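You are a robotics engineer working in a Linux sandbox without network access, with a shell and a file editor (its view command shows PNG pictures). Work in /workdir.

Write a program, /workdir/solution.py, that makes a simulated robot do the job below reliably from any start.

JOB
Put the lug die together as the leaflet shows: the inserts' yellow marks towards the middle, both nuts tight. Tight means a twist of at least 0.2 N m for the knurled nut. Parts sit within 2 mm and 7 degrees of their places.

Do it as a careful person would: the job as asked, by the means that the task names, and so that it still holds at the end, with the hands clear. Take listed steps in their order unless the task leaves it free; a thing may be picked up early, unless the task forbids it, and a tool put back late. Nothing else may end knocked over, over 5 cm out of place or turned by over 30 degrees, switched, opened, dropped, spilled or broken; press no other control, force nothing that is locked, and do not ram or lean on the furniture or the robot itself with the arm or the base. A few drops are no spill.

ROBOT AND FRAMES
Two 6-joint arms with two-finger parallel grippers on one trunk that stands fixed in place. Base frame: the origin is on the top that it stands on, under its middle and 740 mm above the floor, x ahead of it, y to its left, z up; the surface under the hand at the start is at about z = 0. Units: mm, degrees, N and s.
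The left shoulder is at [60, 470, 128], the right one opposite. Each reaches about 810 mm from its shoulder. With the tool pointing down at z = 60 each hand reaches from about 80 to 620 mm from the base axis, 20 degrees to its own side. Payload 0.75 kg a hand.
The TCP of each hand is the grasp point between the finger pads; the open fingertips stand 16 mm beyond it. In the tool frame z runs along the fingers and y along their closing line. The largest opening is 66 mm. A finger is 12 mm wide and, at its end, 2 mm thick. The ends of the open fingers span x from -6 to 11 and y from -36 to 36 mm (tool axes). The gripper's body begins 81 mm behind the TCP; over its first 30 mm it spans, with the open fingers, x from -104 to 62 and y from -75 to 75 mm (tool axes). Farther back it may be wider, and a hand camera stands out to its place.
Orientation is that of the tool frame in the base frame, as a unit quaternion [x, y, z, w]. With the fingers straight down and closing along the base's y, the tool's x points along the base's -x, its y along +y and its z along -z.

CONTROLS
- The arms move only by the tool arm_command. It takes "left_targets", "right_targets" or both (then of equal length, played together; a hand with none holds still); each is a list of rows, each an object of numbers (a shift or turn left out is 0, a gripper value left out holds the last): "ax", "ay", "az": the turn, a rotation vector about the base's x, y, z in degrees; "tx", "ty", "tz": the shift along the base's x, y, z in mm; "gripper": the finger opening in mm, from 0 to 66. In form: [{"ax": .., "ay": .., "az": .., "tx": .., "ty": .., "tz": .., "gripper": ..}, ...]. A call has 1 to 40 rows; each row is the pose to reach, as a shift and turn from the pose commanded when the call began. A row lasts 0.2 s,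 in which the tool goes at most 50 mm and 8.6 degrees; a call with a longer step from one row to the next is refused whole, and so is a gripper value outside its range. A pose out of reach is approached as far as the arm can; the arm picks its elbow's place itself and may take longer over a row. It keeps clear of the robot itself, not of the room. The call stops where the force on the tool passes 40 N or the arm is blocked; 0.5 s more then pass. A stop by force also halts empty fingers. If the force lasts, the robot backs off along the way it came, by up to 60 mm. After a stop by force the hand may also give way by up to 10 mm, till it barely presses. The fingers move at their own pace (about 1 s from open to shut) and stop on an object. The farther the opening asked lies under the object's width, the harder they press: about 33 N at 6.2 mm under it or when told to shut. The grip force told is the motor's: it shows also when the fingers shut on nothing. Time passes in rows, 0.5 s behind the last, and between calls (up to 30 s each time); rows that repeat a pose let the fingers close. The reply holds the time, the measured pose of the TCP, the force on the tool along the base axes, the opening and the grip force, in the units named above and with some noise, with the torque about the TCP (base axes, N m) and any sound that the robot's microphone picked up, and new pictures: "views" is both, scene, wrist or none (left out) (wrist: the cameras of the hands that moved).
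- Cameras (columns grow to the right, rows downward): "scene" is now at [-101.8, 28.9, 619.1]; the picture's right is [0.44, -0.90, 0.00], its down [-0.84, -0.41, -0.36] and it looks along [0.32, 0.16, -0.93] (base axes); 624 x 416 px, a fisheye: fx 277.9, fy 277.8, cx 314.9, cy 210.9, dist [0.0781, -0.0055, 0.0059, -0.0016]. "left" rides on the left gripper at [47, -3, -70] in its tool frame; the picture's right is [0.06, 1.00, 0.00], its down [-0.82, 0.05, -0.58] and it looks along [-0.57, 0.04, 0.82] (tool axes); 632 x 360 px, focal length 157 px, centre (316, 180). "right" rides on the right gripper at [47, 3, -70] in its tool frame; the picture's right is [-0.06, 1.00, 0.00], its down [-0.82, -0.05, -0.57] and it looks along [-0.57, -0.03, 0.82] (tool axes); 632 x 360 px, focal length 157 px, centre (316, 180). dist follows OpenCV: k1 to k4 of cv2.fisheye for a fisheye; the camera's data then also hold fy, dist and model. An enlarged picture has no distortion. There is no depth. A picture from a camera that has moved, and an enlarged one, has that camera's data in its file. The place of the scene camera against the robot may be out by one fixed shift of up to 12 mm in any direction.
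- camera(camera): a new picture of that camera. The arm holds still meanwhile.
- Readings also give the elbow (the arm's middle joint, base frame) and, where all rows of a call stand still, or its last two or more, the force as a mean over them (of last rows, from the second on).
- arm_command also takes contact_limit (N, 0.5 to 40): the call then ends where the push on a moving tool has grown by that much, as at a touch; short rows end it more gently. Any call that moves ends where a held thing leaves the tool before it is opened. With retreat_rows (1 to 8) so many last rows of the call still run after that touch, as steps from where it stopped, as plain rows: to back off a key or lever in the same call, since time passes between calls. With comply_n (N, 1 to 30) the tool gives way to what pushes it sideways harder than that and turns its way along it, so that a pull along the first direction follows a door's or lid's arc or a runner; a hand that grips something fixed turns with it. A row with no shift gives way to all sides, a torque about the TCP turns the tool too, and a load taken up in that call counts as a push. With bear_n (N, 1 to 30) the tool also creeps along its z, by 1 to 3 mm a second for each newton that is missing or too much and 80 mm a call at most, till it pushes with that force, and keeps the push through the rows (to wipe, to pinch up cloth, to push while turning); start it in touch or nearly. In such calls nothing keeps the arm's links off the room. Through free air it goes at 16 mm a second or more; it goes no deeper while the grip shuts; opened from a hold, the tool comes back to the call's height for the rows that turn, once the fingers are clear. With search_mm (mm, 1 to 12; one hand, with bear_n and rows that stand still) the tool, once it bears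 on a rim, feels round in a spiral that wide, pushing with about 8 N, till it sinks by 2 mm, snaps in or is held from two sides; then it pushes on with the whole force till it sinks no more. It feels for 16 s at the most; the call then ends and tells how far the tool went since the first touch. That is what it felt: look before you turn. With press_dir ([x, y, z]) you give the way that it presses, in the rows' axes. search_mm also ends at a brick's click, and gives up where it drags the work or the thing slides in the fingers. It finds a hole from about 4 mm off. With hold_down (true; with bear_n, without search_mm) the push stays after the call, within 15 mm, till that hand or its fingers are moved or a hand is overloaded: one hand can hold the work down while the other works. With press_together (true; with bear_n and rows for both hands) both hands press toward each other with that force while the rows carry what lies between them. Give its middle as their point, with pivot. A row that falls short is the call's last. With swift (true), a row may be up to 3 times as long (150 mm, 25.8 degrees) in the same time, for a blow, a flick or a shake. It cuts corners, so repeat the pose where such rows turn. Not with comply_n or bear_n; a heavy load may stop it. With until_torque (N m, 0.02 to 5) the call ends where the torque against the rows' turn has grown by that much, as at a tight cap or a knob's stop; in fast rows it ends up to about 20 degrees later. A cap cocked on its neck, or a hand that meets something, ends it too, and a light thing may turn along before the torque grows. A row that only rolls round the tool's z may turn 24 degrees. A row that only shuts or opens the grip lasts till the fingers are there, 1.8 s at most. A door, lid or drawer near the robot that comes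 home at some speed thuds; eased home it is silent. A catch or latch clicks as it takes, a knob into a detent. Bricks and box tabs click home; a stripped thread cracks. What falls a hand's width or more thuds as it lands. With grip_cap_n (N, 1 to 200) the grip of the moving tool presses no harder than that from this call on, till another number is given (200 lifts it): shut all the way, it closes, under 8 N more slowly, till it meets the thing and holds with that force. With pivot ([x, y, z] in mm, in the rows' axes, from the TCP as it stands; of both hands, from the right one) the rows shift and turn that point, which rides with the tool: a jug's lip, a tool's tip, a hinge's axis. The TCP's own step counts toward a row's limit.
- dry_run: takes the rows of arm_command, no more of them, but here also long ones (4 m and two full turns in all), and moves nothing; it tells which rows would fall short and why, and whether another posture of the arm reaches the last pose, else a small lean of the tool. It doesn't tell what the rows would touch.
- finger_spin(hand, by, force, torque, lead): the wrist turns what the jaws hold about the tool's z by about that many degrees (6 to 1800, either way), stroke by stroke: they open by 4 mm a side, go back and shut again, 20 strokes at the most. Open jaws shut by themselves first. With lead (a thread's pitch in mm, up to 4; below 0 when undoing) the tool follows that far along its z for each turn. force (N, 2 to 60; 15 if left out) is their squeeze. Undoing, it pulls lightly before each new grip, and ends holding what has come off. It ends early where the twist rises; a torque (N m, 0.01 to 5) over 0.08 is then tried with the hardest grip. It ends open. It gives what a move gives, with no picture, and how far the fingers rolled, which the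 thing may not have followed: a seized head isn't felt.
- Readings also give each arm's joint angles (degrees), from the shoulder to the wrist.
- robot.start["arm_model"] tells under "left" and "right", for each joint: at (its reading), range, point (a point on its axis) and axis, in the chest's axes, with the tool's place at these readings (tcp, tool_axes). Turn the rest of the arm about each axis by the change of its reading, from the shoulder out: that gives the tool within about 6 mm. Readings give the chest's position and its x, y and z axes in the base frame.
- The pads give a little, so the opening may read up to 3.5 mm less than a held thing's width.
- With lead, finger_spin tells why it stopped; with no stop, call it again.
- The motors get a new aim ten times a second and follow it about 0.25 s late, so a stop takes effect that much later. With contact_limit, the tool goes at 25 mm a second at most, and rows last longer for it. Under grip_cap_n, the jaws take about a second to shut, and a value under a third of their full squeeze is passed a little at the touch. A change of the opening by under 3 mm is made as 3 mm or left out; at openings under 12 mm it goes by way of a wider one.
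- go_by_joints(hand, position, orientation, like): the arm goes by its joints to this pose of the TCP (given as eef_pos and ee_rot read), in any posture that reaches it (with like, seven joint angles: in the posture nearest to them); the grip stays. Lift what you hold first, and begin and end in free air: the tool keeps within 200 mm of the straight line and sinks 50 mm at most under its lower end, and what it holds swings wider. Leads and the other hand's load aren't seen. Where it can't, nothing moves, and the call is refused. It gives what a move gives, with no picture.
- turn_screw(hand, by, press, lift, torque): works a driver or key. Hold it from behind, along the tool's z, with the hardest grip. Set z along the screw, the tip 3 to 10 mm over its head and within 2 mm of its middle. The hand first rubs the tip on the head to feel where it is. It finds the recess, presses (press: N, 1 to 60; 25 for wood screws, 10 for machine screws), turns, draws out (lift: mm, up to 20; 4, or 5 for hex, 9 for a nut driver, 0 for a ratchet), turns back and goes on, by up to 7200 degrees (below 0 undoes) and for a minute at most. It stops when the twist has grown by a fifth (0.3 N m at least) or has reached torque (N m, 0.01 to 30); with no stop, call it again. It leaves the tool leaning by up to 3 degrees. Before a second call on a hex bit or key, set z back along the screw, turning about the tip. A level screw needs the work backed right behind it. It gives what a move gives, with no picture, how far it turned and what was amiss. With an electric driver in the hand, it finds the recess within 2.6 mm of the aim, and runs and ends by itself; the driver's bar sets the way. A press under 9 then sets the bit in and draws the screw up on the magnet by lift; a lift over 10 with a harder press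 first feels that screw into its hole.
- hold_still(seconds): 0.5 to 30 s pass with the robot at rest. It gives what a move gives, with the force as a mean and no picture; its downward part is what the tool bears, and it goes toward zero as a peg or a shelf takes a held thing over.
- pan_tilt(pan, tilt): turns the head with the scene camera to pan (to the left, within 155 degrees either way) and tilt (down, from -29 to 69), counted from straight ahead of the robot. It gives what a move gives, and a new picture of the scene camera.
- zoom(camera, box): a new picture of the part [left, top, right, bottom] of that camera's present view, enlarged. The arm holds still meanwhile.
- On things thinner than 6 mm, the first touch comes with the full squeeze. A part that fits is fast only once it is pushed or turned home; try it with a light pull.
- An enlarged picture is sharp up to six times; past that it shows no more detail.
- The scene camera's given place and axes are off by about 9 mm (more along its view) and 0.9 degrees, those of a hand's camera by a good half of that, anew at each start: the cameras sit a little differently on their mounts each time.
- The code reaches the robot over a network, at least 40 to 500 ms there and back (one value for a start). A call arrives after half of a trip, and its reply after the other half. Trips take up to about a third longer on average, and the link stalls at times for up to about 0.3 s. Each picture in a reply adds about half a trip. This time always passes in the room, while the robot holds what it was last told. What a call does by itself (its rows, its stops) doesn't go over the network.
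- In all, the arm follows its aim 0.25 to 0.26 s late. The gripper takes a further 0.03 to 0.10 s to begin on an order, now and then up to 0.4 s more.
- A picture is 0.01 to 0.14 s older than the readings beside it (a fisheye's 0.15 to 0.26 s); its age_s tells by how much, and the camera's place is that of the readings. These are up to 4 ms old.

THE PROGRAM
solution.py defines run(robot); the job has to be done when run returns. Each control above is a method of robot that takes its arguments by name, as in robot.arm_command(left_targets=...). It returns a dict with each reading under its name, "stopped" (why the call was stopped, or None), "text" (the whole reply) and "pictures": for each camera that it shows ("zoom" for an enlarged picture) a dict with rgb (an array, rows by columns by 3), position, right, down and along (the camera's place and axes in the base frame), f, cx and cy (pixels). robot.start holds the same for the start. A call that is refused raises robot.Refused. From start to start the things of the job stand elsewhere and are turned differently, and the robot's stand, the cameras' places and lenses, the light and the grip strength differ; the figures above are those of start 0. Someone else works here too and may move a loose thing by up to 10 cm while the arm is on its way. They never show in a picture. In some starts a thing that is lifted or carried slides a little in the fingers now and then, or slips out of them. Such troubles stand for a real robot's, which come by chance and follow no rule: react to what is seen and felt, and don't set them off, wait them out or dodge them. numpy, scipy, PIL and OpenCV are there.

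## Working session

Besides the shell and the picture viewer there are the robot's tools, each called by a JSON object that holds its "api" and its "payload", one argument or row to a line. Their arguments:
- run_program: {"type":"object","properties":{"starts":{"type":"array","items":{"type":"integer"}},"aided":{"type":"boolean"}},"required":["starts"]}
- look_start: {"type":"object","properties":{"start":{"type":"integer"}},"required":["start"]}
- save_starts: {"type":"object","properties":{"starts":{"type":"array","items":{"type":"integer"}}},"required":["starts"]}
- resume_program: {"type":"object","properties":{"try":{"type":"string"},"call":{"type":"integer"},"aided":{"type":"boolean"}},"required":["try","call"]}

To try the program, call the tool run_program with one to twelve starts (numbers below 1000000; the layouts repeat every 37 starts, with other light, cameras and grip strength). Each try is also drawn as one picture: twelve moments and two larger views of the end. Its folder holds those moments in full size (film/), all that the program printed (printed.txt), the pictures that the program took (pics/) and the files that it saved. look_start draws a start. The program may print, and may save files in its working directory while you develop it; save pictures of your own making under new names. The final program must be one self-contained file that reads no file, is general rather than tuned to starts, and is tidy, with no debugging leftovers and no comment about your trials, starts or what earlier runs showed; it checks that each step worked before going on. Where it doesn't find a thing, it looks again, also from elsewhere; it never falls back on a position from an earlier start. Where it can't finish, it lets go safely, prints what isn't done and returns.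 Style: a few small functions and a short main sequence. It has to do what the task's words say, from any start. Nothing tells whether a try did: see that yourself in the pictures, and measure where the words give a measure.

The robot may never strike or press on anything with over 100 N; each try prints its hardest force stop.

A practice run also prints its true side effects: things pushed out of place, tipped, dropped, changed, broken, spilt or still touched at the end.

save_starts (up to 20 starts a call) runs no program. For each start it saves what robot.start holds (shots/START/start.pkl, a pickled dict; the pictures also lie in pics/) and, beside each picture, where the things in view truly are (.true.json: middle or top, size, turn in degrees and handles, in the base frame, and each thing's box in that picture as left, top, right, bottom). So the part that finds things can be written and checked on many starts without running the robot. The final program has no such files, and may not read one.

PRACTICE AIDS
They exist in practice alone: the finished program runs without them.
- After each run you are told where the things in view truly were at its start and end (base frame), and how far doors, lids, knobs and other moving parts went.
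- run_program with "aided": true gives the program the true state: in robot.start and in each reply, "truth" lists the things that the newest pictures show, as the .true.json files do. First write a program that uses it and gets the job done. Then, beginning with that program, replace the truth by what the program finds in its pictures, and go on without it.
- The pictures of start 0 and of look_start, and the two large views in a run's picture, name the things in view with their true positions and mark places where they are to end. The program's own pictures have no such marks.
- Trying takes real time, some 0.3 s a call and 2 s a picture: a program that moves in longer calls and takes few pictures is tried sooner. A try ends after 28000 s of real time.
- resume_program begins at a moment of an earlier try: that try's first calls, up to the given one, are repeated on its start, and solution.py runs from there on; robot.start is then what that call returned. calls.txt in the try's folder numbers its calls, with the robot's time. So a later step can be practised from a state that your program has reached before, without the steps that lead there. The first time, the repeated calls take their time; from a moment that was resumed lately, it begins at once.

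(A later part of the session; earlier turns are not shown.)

```bash
cd /workdir; cat src/d_arm.py
```

```text
# ---------------------------------------------------------------- an arm

JOINTS = [0, 1, 3, 4, 5, 6]
PLAY = np.array([.09, .85, .33, .06, .14, .08])   # how far a joint's aim must lead before the joint slides
SAG = np.array([0, -1.5, -.38, 0, 0, 0])          # aim less reading, at rest
ERROR_DOUBT = np.array([3] * 6 + [4] * 3 + [.6] * 3 + [8, 8, .5])
ROW = ('tx', 'ty', 'tz', 'ax', 'ay', 'az')
CRUISE = 115                                      # height that clears everything on the mat
EASY, STRAINED = 13.5, 14.1                       # N m on the shoulder; beyond them it can't lift


class Arm:
    """Kinematics with fitted errors (joint offsets, camera mount, foot), and moves that allow for friction."""

    def __init__(self, robot, side):
        self.robot, self.side, self.sign = robot, side, 1 if side == 'left' else -1
        model, chest = robot.start['arm_model'][side], np.array(robot.start['chest position'])
        self.zero, self.limits, self.axes = (np.array(model[key])[JOINTS] for key in ('at', 'range', 'axis'))
        self.axes /= norm(self.axes, axis=1, keepdims=True)
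        self.pivots = np.array(model['point'])[JOINTS] + chest
        self.home = frame(model['tcp'] + chest, Rotation.from_matrix(np.array(model['tool_axes']).T).as_rotvec(degrees=True))
        self.error, self.load, self.q = np.zeros(15), None, self.zero
        self.keep_out = apply(level(frame(self.pivots[0])), KEEP_OUT.points())
        self.read(robot.start)
        self.mount = inv(self.links(self.q)[-1]) @ camera_pose(robot.start['pictures'][side])

    def links(self, q):
        """The motion of each link from the model's posture, and last the tool's pose as it is read."""
        out = [np.eye(4)]
        for axis, pivot, angle in zip(self.axes, self.pivots, q - self.zero):
            turn = frame(turn=axis * angle)
            turn[:3, 3] = pivot - turn[:3, :3] @ pivot
            out.append(out[-1] @ turn)
        return out[1:] + [out[-1] @ self.home]

    def solve(self, pose, q):
        for _ in range(25):
            *links, tool = self.links(q)
            axes = np.array([link[:3, :3] @ axis for link, axis in zip(links, self.axes)])
            levers = tool[:3, 3] - [apply(link, pivot) for link, pivot in zip(links, self.pivots)]
            step = np.linalg.solve(np.r_[np.radians(np.cross(axes, levers)).T, axes.T], between(tool, pose))
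            q = q + step * min(1, 25 / (np.abs(step).max() + 1e-9))
            if np.abs(step).max() < .02:
                return q
        raise Trouble('a pose is out of reach')

    def tool(self, q=None, error=None):
        """The true pose of the tool at these joint readings."""
        q, error = self.q if q is None else q, self.error if error is None else error
        return frame(error[12:]) @ self.links(q + error[:6])[-1]

    def eye(self, q, error=None):
        error = self.error if error is None else error
        return self.tool(q, error) @ self.mount @ twist(error[6:12])

    def stretch(self, pose):
        """From the shoulder to the wrist."""
        return apply(pose, (0, 0, -200)) - self.error[12:] - self.pivots[1]

    def joints(self, pose, near=None):
        """The readings at which the tool truly has this pose."""
        if near is None:
            x, y, _ = self.stretch(pose)
            bearing, yaw = np.degrees(np.arctan2([y, -pose[0, 1]], [x, pose[1, 1]]))
            near = np.array([-self.sign * bearing, 15, 80, 0, 85, self.sign * ((yaw - bearing + 180) % 360 - 180)])
        return self.solve(frame(-self.error[12:]) @ pose, near + self.error[:6]) - self.error[:6]

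    def elbow_room(self, q):
        """How much farther the back of the upper arm may lean towards the left wall."""
        bearing, lean = np.radians(q[:2] * (-self.sign, 1))
        return LEFT_WALL - 36 - self.pivots[1, 1] - 300 * np.sin(lean) * np.sin(bearing)

    def foot_room(self, q):
        """How far the open hand is from where the robot may refuse to take it, near the arm's own foot."""
        return OPEN_HAND.distance(apply(inv(self.links(q)[-1]), self.keep_out))

    def strain(self, q, mass):
        """The torque that the arm's weight and a load put on the shoulder."""
        *links, tool = self.links(q + self.error[:6])
        elbow, wrist, hand = (np.array([apply(links[1], self.pivots[2]), *apply(tool, [(0, 0, -200), (PAD, 0, 11)])])
                              - self.pivots[1])[:, :2]
        return .00981 * (.95 * elbow + 1.3 * wrist + (.45 + mass) * hand) @ wrist / norm(wrist)

    def slack(self, pose):
        """By how much the pose is within reach, the joints' ranges and the arm's own limits; negative if it is not."""
        spare = 601 - norm(self.stretch(pose))
        if spare < 0:
            return spare
        try:
            q = self.joints(pose)
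        except Trouble:
            return -1
        return min(spare, (q - self.limits[:, 0]).min() - 7, (self.limits[:, 1] - q).min() - 7, q[4] - 15,
                   self.elbow_room(q), self.foot_room(q) + 7)

    def body(self, gap=None):
        """The hand with what it holds, in the tool frame."""
        hand = PALM + fingers(self.gap if gap is None else gap)
        return hand + self.load[0].kind.shape.moved(self.load[1]) if self.load else hand

    @property
    def mass(self):
        return self.load[0].kind.mass if self.load else 0

    def read(self, reply):
        turn = Rotation.from_quat(reply[self.side + '_ee_rot']).as_rotvec(degrees=True)
        self.q = self.solve(frame(reply[self.side + '_eef_pos'], turn), np.array(reply[self.side + '_joint angles'])[JOINTS])
        self.gap, self.aim = reply[self.side + '_finger_gap'], self.q + SAG
        self.torque, self.upthrust = abs(reply[self.side + '_torque'][2]), reply[self.side + '_wrist_force'][2]

    def grips(self, part, grasp=DOWN):
        return abs(self.gap + .8 - part.kind.span(grasp)) < 2.7

    def send(self, aims, touching=False, **row):
        """Plays joint aims. A touching move keeps its shortfall as a push; a free one counts it as sag."""
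        while aims:
            start = self.links(self.aim)[-1]
            steps = [between(start, self.links(aim)[-1]) for aim in aims[:40]]
            count = next((k for k, step in enumerate(steps) if norm(step[3:]) > 110), len(steps))
            rows = [dict(zip(ROW, step.tolist()), **row) for step in steps[:count]]
            reply = self.robot.arm_command(**{self.side + '_targets': rows})
            self.read(reply)
            if reply['stopped']:
                self.aim = self.q
                raise Trouble(f"the {self.side} arm was stopped: {reply['stopped']}")
            if touching or aims[count:]:
                self.aim = aims[count - 1]
            aims = aims[count:]

    def follow(self, path, touching=False, **row):
        """Moves through joint postures, leading each joint by its play and relaxing it at the end."""
        aims, last = [self.aim], self.q
        for q in path:
            aim = q + SAG + PLAY * np.clip((q - last) / .05, -1, 1)
            change = between(self.links(aims[-1])[-1], self.links(aim)[-1])
            swing = max(norm(change[:3]) / 36, norm(change[3:]) / 7, np.abs(aim - aims[-1]).max() / 7.5,
                        np.abs(aim - aims[-1])[:3].max() / (2.2 if self.load else 3.5))
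            aims += list(np.linspace(aims[-1], aim, int(swing) + 2)[1:])
            last = q
        self.send(aims[1:] + [aims[-1], last + SAG], touching, **row)

    def straight(self, start, end, q):
        change = between(start, end)
        path = [q]
        for share in np.linspace(0, 1, int(norm(change[:3]) / 15) + 2)[1:]:
            path.append(self.joints(shifted(start, change * share), path[-1]))
        return path[1:]

    def move(self, goal, touching=False, **row):
        self.follow(self.straight(self.tool(), goal, self.q), touching, **row)

    def nudge(self, *steps):
        """Shifts and turns the aim a little, with no allowance for friction."""
        start = self.tool(self.aim)
        self.send([self.joints(shifted(start, np.r_[step, 0, 0, 0][:6]), self.aim) for step in (*steps, steps[-1])], True)

    def miss(self, goal):
        """Where the load, or the fingertips, are against the goal."""
        point = self.load[1][:3, 3] if self.load else (PAD, 0, TIP)
        return apply(self.tool(), point) - apply(goal, point)

    def pressing(self, usual=0):
        """How much harder the hand bears down than in a free descent, whose usual reading may be given."""
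        return self.upthrust - np.clip(usual, *np.array([4, 7]) - 9.81 * self.mass)

    def sink(self, goal, floor=0, gates=(0,)):
        """Steers down to floor mm over the goal, slowly through the gates, or until held up; gives the height."""
        asked, trail, touches = 0, [], 0
        while True:
            *off, height = self.miss(goal)
            trail.append((asked, height, self.upthrust))
            stall = asked - min(then for then, was, _ in trail if was - height < 1)
            pressing = self.pressing(np.median(trail, 0)[2]) if asked else 0
            touches = touches + 1 if pressing > 4.5 else 0
            if height < floor + .5 or touches > 1 or pressing > 10 or stall > 13:
                return height
            over = next((height - gate for gate in gates if height - gate > -2), 99)
            step = min(max(1, min(over / 2.2, height - floor)), 8 if height > gates[0] else 4)
            if touches or 0 < over < 4 and norm(off) > .65:
                step = .4
            turn = between(self.tool(), goal)[3:]
            aside = -.55 * beyond(np.array(off), .5 * (over == 99))
            self.nudge(np.r_[aside, -step, .5 * beyond(turn[:2], .8), .5 * beyond(turn[2:], .2)])
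            asked += step

    def slide(self, goal, way, floor):
        """Leads the resting load along this way, pressing lightly, until it drops to floor or has passed the goal."""
        ease = max(0, self.pressing() - 4) / 2.2
        for _ in range(9):
            *off, height = self.miss(goal)
            if height < floor or off @ way > 1.2:
                return
            self.nudge(np.r_[1.5 * way - .5 * (off - off @ way * way), ease])
            ease = 0

    def rub(self, radius):
        """Leads the load to and fro in a rosette, pressing lightly, so that it drops into its holes."""
        phase = np.linspace(0, np.pi, 37)[1:]
        swing, ease = radius * np.sin(8 * phase), max(0, self.pressing()) / 2.2
        self.nudge(*np.c_[swing * np.cos(phase), swing * np.sin(phase), ease + 0 * phase,
                          0 * phase, 0 * phase, np.sin(5 * phase)])

    def grip(self, gap):
        aim = self.aim
        self.send([aim] * 3, True, gripper=float(gap))

    def roll(self, end, pace=23, **limit):
        """Turns the last joint alone to this angle; tells whether the turn was stopped."""
        turn = self.links(self.aim)[5][:3, :3] @ self.axes[5] * (end - self.q[5])
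        shares = np.linspace(0, 1, int(norm(turn) / pace) + 2)[1:]
        rows = [dict(zip(ROW[3:], (turn * share).tolist())) for share in [*shares, 1]]
        aim, reply = self.aim, self.robot.arm_command(**{self.side + '_targets': rows}, **limit)
        self.read(reply)
        if not reply['stopped']:
            self.aim[:5] = aim[:5]
        return reply['stopped']

    def drawn_in(self, pose, reach, strain=np.inf):
        """The pose, shifted towards or away from the shoulder as far as reach, strain and the wall demand."""
        x, y, z = self.stretch(pose)
        outward = np.array([x, y, 0]) / np.hypot(x, y)
        pose = frame(outward * min(0, np.sqrt(reach ** 2 - z ** 2) - np.hypot(x, y))) @ pose
        while self.strain(self.joints(pose), self.mass) > strain:
            pose = frame(outward * -5) @ pose
        while self.elbow_room(self.joints(pose)) < 0:
            pose = frame(outward * 5) @ pose
        return pose

    def lift(self, height):
        self.move(self.drawn_in(raised(self.tool(), height), 600))

    def aloft(self, pose):
        lowest = apply(pose, self.load[1][:3, 3] if self.load else (0, 0, TIP))[2]
        return self.drawn_in(raised(pose, max(0, CRUISE - lowest)), 555 if self.load else 585, EASY)

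    def heave(self):
        """Lifts a load that is too far out for the shoulder: by the elbow first, then tucked in under the wrist."""
        start, path, bend, tuck = self.tool(), [self.q], 0, 0
        while path[-1][4] < 112:
            if bend < 30 and norm(self.stretch(self.tool(path[-1]))) < 592:
                bend += 3
            elif bend and self.strain(path[-1], self.mass) > STRAINED:
                tuck += 4
            else:
                break
            up = self.tool(self.q - (0, 0, bend, 0, 0, 0))
            wrist = apply(up, (0, 0, -200))
            path.append(self.joints(frame(wrist, between(up, start)[3:] * (1 + tuck / bend)) @ frame(-wrist) @ up, path[-1]))
        self.follow(path[1:] + [path[-1] - (0, 7, 0, 0, 0, 0), self.joints(self.aloft(start))])

    def travel(self, goal, fixtures, **row):
        """Up, across and down to the goal; across by way of an open place if the fixtures are in the way."""
        self.move(self.aloft(self.tool()))
        start, end = self.q, self.joints(self.aloft(goal))
        hub = self.joints(at(260, 220 * self.sign, 170) @ DOWN)[:5]

        def path(*stops):
            postures = np.vstack([np.linspace(a, b, 9)[1:] for a, b in zip([start, *stops], stops)])
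            return [self.joints(self.aloft(self.tool(q)), q) for q in postures]

        def room(postures):
            return min(8, *(self.body(66).distance(apply(inv(self.tool(q)), fixtures)) for q in postures))

        route = path(end)
        if room(route) < 8:
            route = max(route, path(np.r_[hub, start[5]], np.r_[hub, end[5]], end), key=room)
        self.follow(route, **row)
        self.move(goal)

    def sight(self, q):
        """What the camera would show at these readings, with the hand and its load in the way."""
        blockers = [(fingers(self.gap, .6), self.tool(q))]
        if self.load:
            blockers.append((self.load[0].kind.shape, self.tool(q) @ self.load[1]))
        return View(self.robot.start['pictures'][self.side], self.eye(q), blockers)

    def look(self, points, margin):
        """A picture enlarged to the points and a margin in mm round them."""
        sight = self.sight(self.q)
        pixels = sight.project(points)
        size = np.array(sight.rgb.shape[1::-1])
        pad = margin * sight.f / np.median(apply(inv(sight.pose), points)[:, 2])
        low, high = np.clip(pixels.min(0) - pad, 0, size), np.clip(pixels.max(0) + pad, 0, size)
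        half = size / 2 * np.clip(((high - low) / size).max(), 1 / 6, 1)
        middle = np.clip((low + high) / 2, half, size - half)
        box = np.r_[middle - half, middle + half].round().astype(int).tolist()
        picture = self.robot.zoom(camera=self.side, box=box)['pictures']['zoom']
        return View(picture, sight.pose, sight.blockers)

    def misfit(self, error, sightings, pose):
        """How far the error model is from explaining (readings, pose in the camera) of one thing."""
        offs = [untwist(inv(pose) @ self.eye(q, error) @ seen) / (.25, .25, .35, .15, .15, .1) for q, seen in sightings]
        return np.r_[np.ravel(offs), error / ERROR_DOUBT]

    def learn(self, sightings, pose):
        self.error = least_squares(self.misfit, self.error, args=(sightings, pose), loss='soft_l1', f_scale=2).x

    def insight(self, q):
        """What a sighting from this posture tells about the errors, as an information matrix."""
        sightings = [(q, frame((0, 0, 190)))]
        pose = self.eye(q) @ sightings[0][1]
        slope = np.array([self.misfit(self.error + d * .01, sightings, pose)[:6] * 100 for d in np.eye(15)])
        return slope @ slope.T
```

```bash
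cd /workdir; sed -n 1,330p src/e_job.py
```

```text
# ---------------------------------------------------------------- the job

STUD_TIP, STUD_SHOULDER = 86, 65
THREAD_START, NUT_SEATED = 75, 67   # heights of a nut's underside
PITCH, TIGHT = 1.25, .22            # mm a turn; N m beyond the wrist's friction


@dataclass
class Seat:
    name: str
    place: np.ndarray     # in the base's frame
    ledges: tuple         # heights of the part's underside at which it can catch on the die, highest first
    rubs: tuple = ()      # how widely it may be rubbed about where it catches
    guide: 'Seat' = None  # the seat of the part that has the hole for it
    drop: float = 0       # from how far over its place it is let go; nought: when it rests
    aside: float = 0      # how far short of its place, along its x, it comes down to be slid in
    part: Thing = None

    @property
    def gates(self):
        return np.array(self.ledges) - self.place[2, 3]

    @property
    def home(self):
        """The height over its place under which the part counts as in."""
        return min(self.gates[0] - 3.5, self.drop + 4.5) if self.drop else 3.5


def leaflet_steps():
    wide, studs = (4, 6, 8), (STUD_TIP, STUD_SHOULDER)
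    ejector = Seat('ejector plate', at(z=BASE_TOP), (51,), wide)
    runner = Seat('runner block', at(z=51 + POCKET), (65,), drop=2)
    inserts = [Seat('insert', at(yaw=yaw) @ at(-26.5, 0, 51 + POCKET), (71,), (2, 3, 3), aside=5) for yaw in HALF_TURN]
    return [*[Seat('rail', at(63 * s, 0, BASE_TOP), studs, wide) for s in BOTH], ejector,
            *[Seat('ejector pin', at(x, y, 20), (27,), guide=ejector, drop=2) for x, y in PIN_PLACES],
            *[Seat('spring', at(40.5 * s, 0, 27), (51,), drop=16) for s in BOTH],
            Seat('holder plate', at(z=51), studs, wide), runner, *inserts,
            Seat('sprue cone', at(z=64), (74,), guide=runner, drop=2),
            *[Seat('core pin', insert.place @ at(0, 4.4, 4), (71,), guide=insert, drop=2) for insert in inserts],
            *[Seat('washer', at(63 * s, 0, 65), (STUD_TIP,), drop=11) for s in BOTH],
            *[Seat('nut', at(63 * s, 0, THREAD_START), (STUD_TIP,), wide) for s in BOTH]]


LOOSE = (10, 10, 1.2, .3, .3, 5)
AWKWARD = 20       # the cost beyond which a pose is no good for fine work
HANDY = (150, 0)   # where both hands reach the die best


class Cell:
    """The robot and what it knows of the table."""

    def __init__(self, robot):
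        self.robot, self.arms = robot, [Arm(robot, side) for side in ('left', 'right')]
        self.things, self.setbacks, self.out = [], [], list(self.arms)
        self.head_error = self.leaflet = None
        self.standing = [shape.points() for shape in ROBOT]

    @property
    def fixtures(self):
        return np.vstack(self.standing)

    @property
    def laden(self):
        return [arm for arm in self.arms if arm.load]

    def named(self, name):
        stock = [guest for thing in self.things if thing.name in STOCK for guest in thing.guests]
        return [thing for thing in self.things + stock if thing.name == name]

    @property
    def base(self):
        for thing in self.named('die base'):
            return thing
        raise Trouble('the die base is not in sight')

    def obstacles(self, near, but=None):
        points = [apply(part.pose, part.kind.shape.points()) for thing in self.things
                  for part in [thing, *thing.guests] if part is not but]
        points = np.vstack([self.fixtures, *points])
        return points[norm(points[:, :2] - near[:2, 3], axis=1) < 260]

    def shyness(self, pose):
        """A cost for trying again what has gone wrong before."""
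        return sum(max(0, 10 - norm(between(pose, setback)) / 4) for setback in self.setbacks)

    def park(self, keep=None):
        for arm in self.out:
            if arm is not keep:
                arm.travel(at(330, 450 * arm.sign, 260) @ DOWN, self.fixtures)
        self.out = [keep] if keep else []

    def register(self, view):
        """Learns the head camera's error and where the leaflet and the walls stand."""
        error = head_camera_error(view)
        view.pose = error @ view.pose
        self.leaflet, self.head_error = find_leaflet(view), error
        self.standing += [shape.points() for shape in (
            LEAFLET.moved(self.leaflet), WALL.moved(at(self.leaflet[0, 3] + BEHIND_LEAFLET)), WALL.moved(at(300, LEFT_WALL, 0, 90)))]

    def look_round(self):
        """The things on the mat; the head turns for another look while any are missing."""
        die = next((thing for thing in self.named('die base') if thing.guests), None)
        taken = [part.name for part in ([die, *die.guests] if die else []) + [arm.load[0] for arm in self.laden]]
        wanted, maps = {name: kind.count - taken.count(name) for name, kind in KINDS.items() if kind.face}, []
        for pan in (0, 12, -12):
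            with suppress(Trouble):
                view = photograph_table(self.robot, pan)
                if self.head_error is None:
                    self.register(view)
                else:
                    view.pose = self.head_error @ view.pose
                maps.append(read_table(view, self.leaflet, wanted, die))
                if len(maps[-1]) == sum(wanted.values()) + bool(die):
                    break
        if not maps:
            raise Trouble('the leaflet or the die is not in sight')
        return max(maps, key=len)

    def survey(self):
        self.park()
        things = self.look_round()
        for k, thing in enumerate(things):
            for known in self.named(thing.name) if thing.name in STOCK else ():
                turned_round = known.place[:2, 0] @ thing.place[:2, 0] < 0
                known.place, things[k] = thing.place @ at(yaw=180 * turned_round), known
        self.things = things + [thing for thing in self.things if not thing.kind.face]

    def scout(self, name):
        """Searches the mat patch by patch with the hands' cameras, for a part that the head camera does not show."""
        for arm, x, y in product(self.arms, (390, 250, 110), (120, 350)) if KINDS[name].face else ():
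            self.park(arm)
            patch = at(x, y * arm.sign)
            arm.travel(arm.drawn_in(patch @ at(35, 0, 200) @ DOWN, 580), self.fixtures, gripper=66)
            view = from_above([arm.look(apply(patch, corners(0, 150, 240)), 15)])
            warmth = warmth_on_mat(view, self.leaflet)
            for thing in self.things:
                blank(warmth, view, thing.shape, thing.pose)
            found = find_parts(view, warmth, name, 1)
            if found:
                self.things += found
                return found
        raise Trouble(f'no {name} is in sight')

    def vantages(self, arm, point, distance):
        """Poses of the empty hand from which its camera sees the point."""
        points = self.obstacles(at(*point))
        poses = [at(*point, yaw) @ frame(turn=lean) @ DOWN @ frame((5, 0, -distance))
                 for yaw in range(0, 360, 30) for lean in ((0, 0, 0), (28, 0, 0), (-28, 0, 0), (0, 28, 0), (0, -28, 0))]
        return [pose for pose in poses if min(arm.slack(pose), arm.slack(raised(pose, 30))) > 10
                and arm.body(66).distance(apply(inv(pose), points)) > 22]

    def calibrate(self, arm):
        """Fits the arm's errors to views of one large part from well spread postures."""
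        self.park(arm)
        options = [(thing, self.vantages(arm, thing.pose[:3, 3] + (0, 0, 30), 125)) for thing in self.things if thing.kind.large]
        thing, poses = max(options, key=lambda option: min(len(option[1]), 16) - self.shyness(option[0].pose) / 2)
        points = self.obstacles(thing.pose)
        insights = [arm.insight(arm.joints(pose)) for pose in poses]
        known, sightings, misses = np.diag(1 / ERROR_DOUBT ** 2), [], 0
        while len(sightings) < 8 and misses < 4 and poses:
            first = not sightings
            k = np.argmax([arm.body(66).distance(apply(inv(pose), points)) - 100 * pose[2, 2] for pose in poses] if first
                          else [np.linalg.slogdet(known + insight)[1] for insight in insights])
            arm.travel(raised(poses.pop(k), 30 * first), self.fixtures, gripper=66)
            insight, reach = insights.pop(k), (45, 35, 25)[min(2, len(sightings))]
            view = arm.look(apply(thing.pose, thing.shape.points()), reach * .5)
            pose, met = view.find(thing.shape, thing.pose, (15, 15, 15, 4, 4, 6), reach, .8)
            misses = 0 if met > .65 else misses + 1
            if not misses:
                known += insight
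                sightings.append((arm.q, inv(view.pose) @ pose))
                arm.learn(sightings, thing.pose)
        if len(sightings) < 8 or np.median(np.abs(arm.misfit(arm.error, sightings, thing.pose))) > 1.8:
            arm.error = np.zeros(15)
            self.setbacks.append(thing.pose)
            raise Trouble(f'the {arm.side} arm cannot be calibrated')

    # ------------------------------------------------------------ choosing how to take hold

    def best_turn(self, arm, part, pose, grasp, points, mass):
        """The cost and pose of the best of the part's equal turns for handling it there."""
        body, options = PALM + fingers(part.kind.opening(grasp)), [(np.inf, pose)]
        for turn in part.kind.turns:
            tool = pose @ at(yaw=turn) @ grasp
            slack = min(arm.slack(tool), arm.slack(raised(tool, part.kind.hover)))
            if slack > 0:
                above = points[points[:, 2] > apply(tool, (PAD, 0, TIP))[2] - 1]
                room, q = body.distance(apply(inv(tool), above)), arm.joints(tool)
                if room > .3:
                    stretch, strain = max(0, norm(arm.stretch(raised(tool, 40))) - 520), max(0, arm.strain(q, mass) - EASY)
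                    cost = (14 / min(room, 12) + 20 / min(slack + 2, 30) + stretch ** 2 / 250 + 25 * strain ** 2
                            + 5 * max(0, 4 - arm.foot_room(q)) + abs(q[5]) / 300 + self.shyness(tool))
                    options.append((cost, pose @ at(yaw=turn)))
        return min(options, key=lambda option: option[0])

    def plan(self, part, pose, crosswise=False):
        """The best (cost, arm, grasp, part's turned pose) for moving the part to pose."""
        here, there = self.obstacles(part.pose, part), self.obstacles(pose, part)
        best = (np.inf, None, None, None)
        for (lean, grasp), arm in product(part.kind.grasps(crosswise), self.arms):
            if abs(lean) / 5 + 3 < best[0]:
                cost, source = self.best_turn(arm, part, part.pose, grasp, here, part.kind.mass / 2)
                more = self.best_turn(arm, part, pose, grasp, there, part.kind.mass)[0] if cost < best[0] else np.inf
                if more < AWKWARD and cost + more + abs(lean) / 5 < best[0]:
                    best = cost + more + abs(lean) / 5, arm, grasp, source
        return best

    def clearance_test(self, part):
        """A function that tells whether the part, at a pose on the mat, keeps clear of all else."""
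        taken = np.zeros((1200, 1200), 'u1')
        for points in [apply(thing.pose, thing.shape.points()) for thing in self.things if thing is not part] + self.standing:
            hull = cv2.convexHull((points[:, :2] + 600).astype('i4'))
            cv2.polylines(cv2.fillConvexPoly(taken, hull, 1), [hull], True, 1, 24)
        outline = part.kind.shape.points()
        return lambda pose: not taken[tuple(np.clip(apply(pose, outline)[:, 1::-1] + 600, 0, 1199).astype(int).T)].any()

    def free_spots(self, part, onward=None):
        """Poses for the part on the mat between the arms, from which it can be brought to onward."""
        clear = self.clearance_test(part)
        places = sorted(product(range(70, 400, 15), range(-240, 241, 15)), key=lambda xy: np.hypot(xy[0] - 60, abs(xy[1]) + 470))
        for (x, y), yaw in product(places, (0,) if part.kind.turns is ROUND else (0, 90, 30, 120, 60, 150)):
            spot = at(x, y, 0, yaw)
            if clear(spot) and (onward is None or self.plan(Thing(part.name, spot), onward)[1]):
                yield spot

    # ------------------------------------------------------------ looking

    def locate(self, arm, thing, near=None, enough=.55):
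        """Looks at a thing on the mat (near: only round this point); gives its pose and the view."""
        points = apply(thing.pose, thing.shape.points())
        if near is not None:
            shown = apply(thing.pose, arm.sight(arm.q).visible(thing.shape, thing.pose)[0])
            order = np.argsort(norm(shown - near, axis=1))
            points = shown[order[:max(250, len(order) // 2)]] if len(shown) else points
        fits = []
        for reach, yaws, least in ((5, (0,), enough), (25, range(-9, 10, 3), enough - .13)):
            view = arm.look(points, reach + 2)
            fits.append((*view.fit(thing.shape, thing.pose, LOOSE, reach, yaws), view))
            pose, met, view = max(fits, key=lambda fit: fit[1])
            if met > least:
                thing.place = level(pose)
                return pose, view
        raise Trouble(f'the {thing.name} is not where it was')

    def locate_guest(self, view, host_pose, part, sigma):
        """Refines where a part sits in its host, in a view of the host."""
        others = sum((g.kind.shape.moved(g.place) for g in part.host.guests if g is not part), part.host.kind.shape)
        blockers, view.blockers = view.blockers, view.blockers + [(others, host_pose)]
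        pose, met = view.fit(part.kind.shape, host_pose @ part.place, sigma, 2.5)
        view.blockers = blockers
        return inv(host_pose) @ pose, met

    def check_hold(self, arm):
        """Looks at how the part lies in the fingers, allowing for it to have slid or swung."""
        part, held = arm.load
        if not arm.grips(part, held):
            raise Trouble(f'the {part.name} has slipped out')
        tool, pads = arm.tool(), at(PAD, 0, TIP - 4)
        view = arm.look(apply(tool @ held, part.kind.shape.points()), 6)
        view.blockers = [(fingers(part.kind.width + 1.5, .4), tool)]
        fits = []
        for slide, swing in product((0, 2, 4, 6, 9, -2, -4), (0, 4, -4, 9, -9)):
            guess = tool @ pads @ frame(turn=(0, swing, 0)) @ inv(pads) @ held @ at(z=-slide)
            sigma = (1, .7, 1, .3, 2, .4) if slide or swing else (1, .7, .4, .3, 1, .4)
            pose, met = view.fit(part.kind.shape, guess, sigma)
            aside = norm(untwist(inv(guess) @ pose)[:2])
            fits.append((met - .08 * bool(slide or swing) - .008 * (abs(slide) + abs(swing)) - .03 * aside ** 2, pose))
        arm.load = part, inv(tool) @ max(fits, key=lambda fit: fit[0])[1]

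    # ------------------------------------------------------------ handling

    def sight_grasp(self, arm, part):
        """The pose of a part that is to be picked up, from a close look."""
        if not part.host:
            return self.locate(arm, part, enough=.7)[0]
        pose, view = self.locate(arm, part.host, part.pose[:3, 3], .68)
        place, met = self.locate_guest(view, pose, part, (.4, .4, .2, .4, .4, 1))
        if met < .4:
            raise Trouble(f'the {part.name} is not in the {part.host.name}')
        return pose @ place

    def pick(self, arm, part, grasp, source):
        """Takes the part up, unless a close look shows that this grasp is out of reach."""
        self.park(arm)
        self.setbacks.append(source @ grasp)
        kind, turn = part.kind, inv(part.pose) @ source
        arm.travel(raised(source @ grasp, kind.hover), self.fixtures, gripper=kind.opening(grasp))
        pose = self.sight_grasp(arm, part)
        goal = pose @ turn @ grasp
        if arm.slack(goal) < -3:
            return
        arm.move(raised(goal, kind.hover - 6))
        if arm.sink(goal) > 4:
            raise Trouble(f'the fingers do not get round the {part.name}')
        arm.grip(0)
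        if not arm.grips(part, grasp):
            raise Trouble(f'the {part.name} was not gripped')
        self.setbacks.clear()
        x, _, z = apply(inv(arm.tool()), pose[:3, 3])
        lean = untwist(inv(arm.tool()) @ goal)[4]
        held = frame(turn=(0, lean, 0)) @ inv(grasp)
        held[:3, 3] = x, 0, z
        (part.host.guests if part.host else self.things).remove(part)
        arm.load = part, held
        if arm.strain(arm.q, arm.mass) > STRAINED:
            return arm.heave()
        arm.lift(kind.hover)

    def viewpoint(self, arm, goal, seat):
        """A tool pose over the die from which enough of it shows past the held part."""
        base, points = self.base, self.obstacles(goal)
        poses = [raised(goal, seat.gates[0] + 14)]
        high = raised(poses[0], STUD_TIP - seat.ledges[0])
        poses += [frame(goal[:3, :2] @ shift * (1, 1, 0)) @ high
                  for shift in ((-35, 0), (0, 60), (0, -60), (-70, 0), (0, 90), (0, -90))]
        poses = poses[:1] + [pose for pose in poses[1:]
                             if arm.slack(pose) > 0 and arm.strain(arm.joints(pose), arm.mass) < STRAINED
                             and arm.body().distance(apply(inv(pose), points)) > 6]
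        counts = [len(arm.sight(arm.joints(pose)).visible(base.shape, base.pose)[0]) for pose in poses]
        return next(pose for pose, count in zip(poses, counts) if count >= min(250, .8 * max(counts)))

    def aim_at(self, arm, seat, turn):
        """Looks at the held part and the die; gives the pose that the part has in its seat."""
        arm.travel(self.viewpoint(arm, self.base.pose @ seat.place @ turn @ inv(arm.load[1]), seat), self.fixtures)
        self.check_hold(arm)
        pose, view = self.locate(arm, self.base, apply(self.base.pose, seat.place[:3, 3]))
        place = seat.place
        if seat.guide:
            guide = seat.guide.part
            guide.place = level(self.locate_guest(view, pose, guide, (.4, .4, .05, .05, .05, .5))[0], guide.place[2, 3])
```

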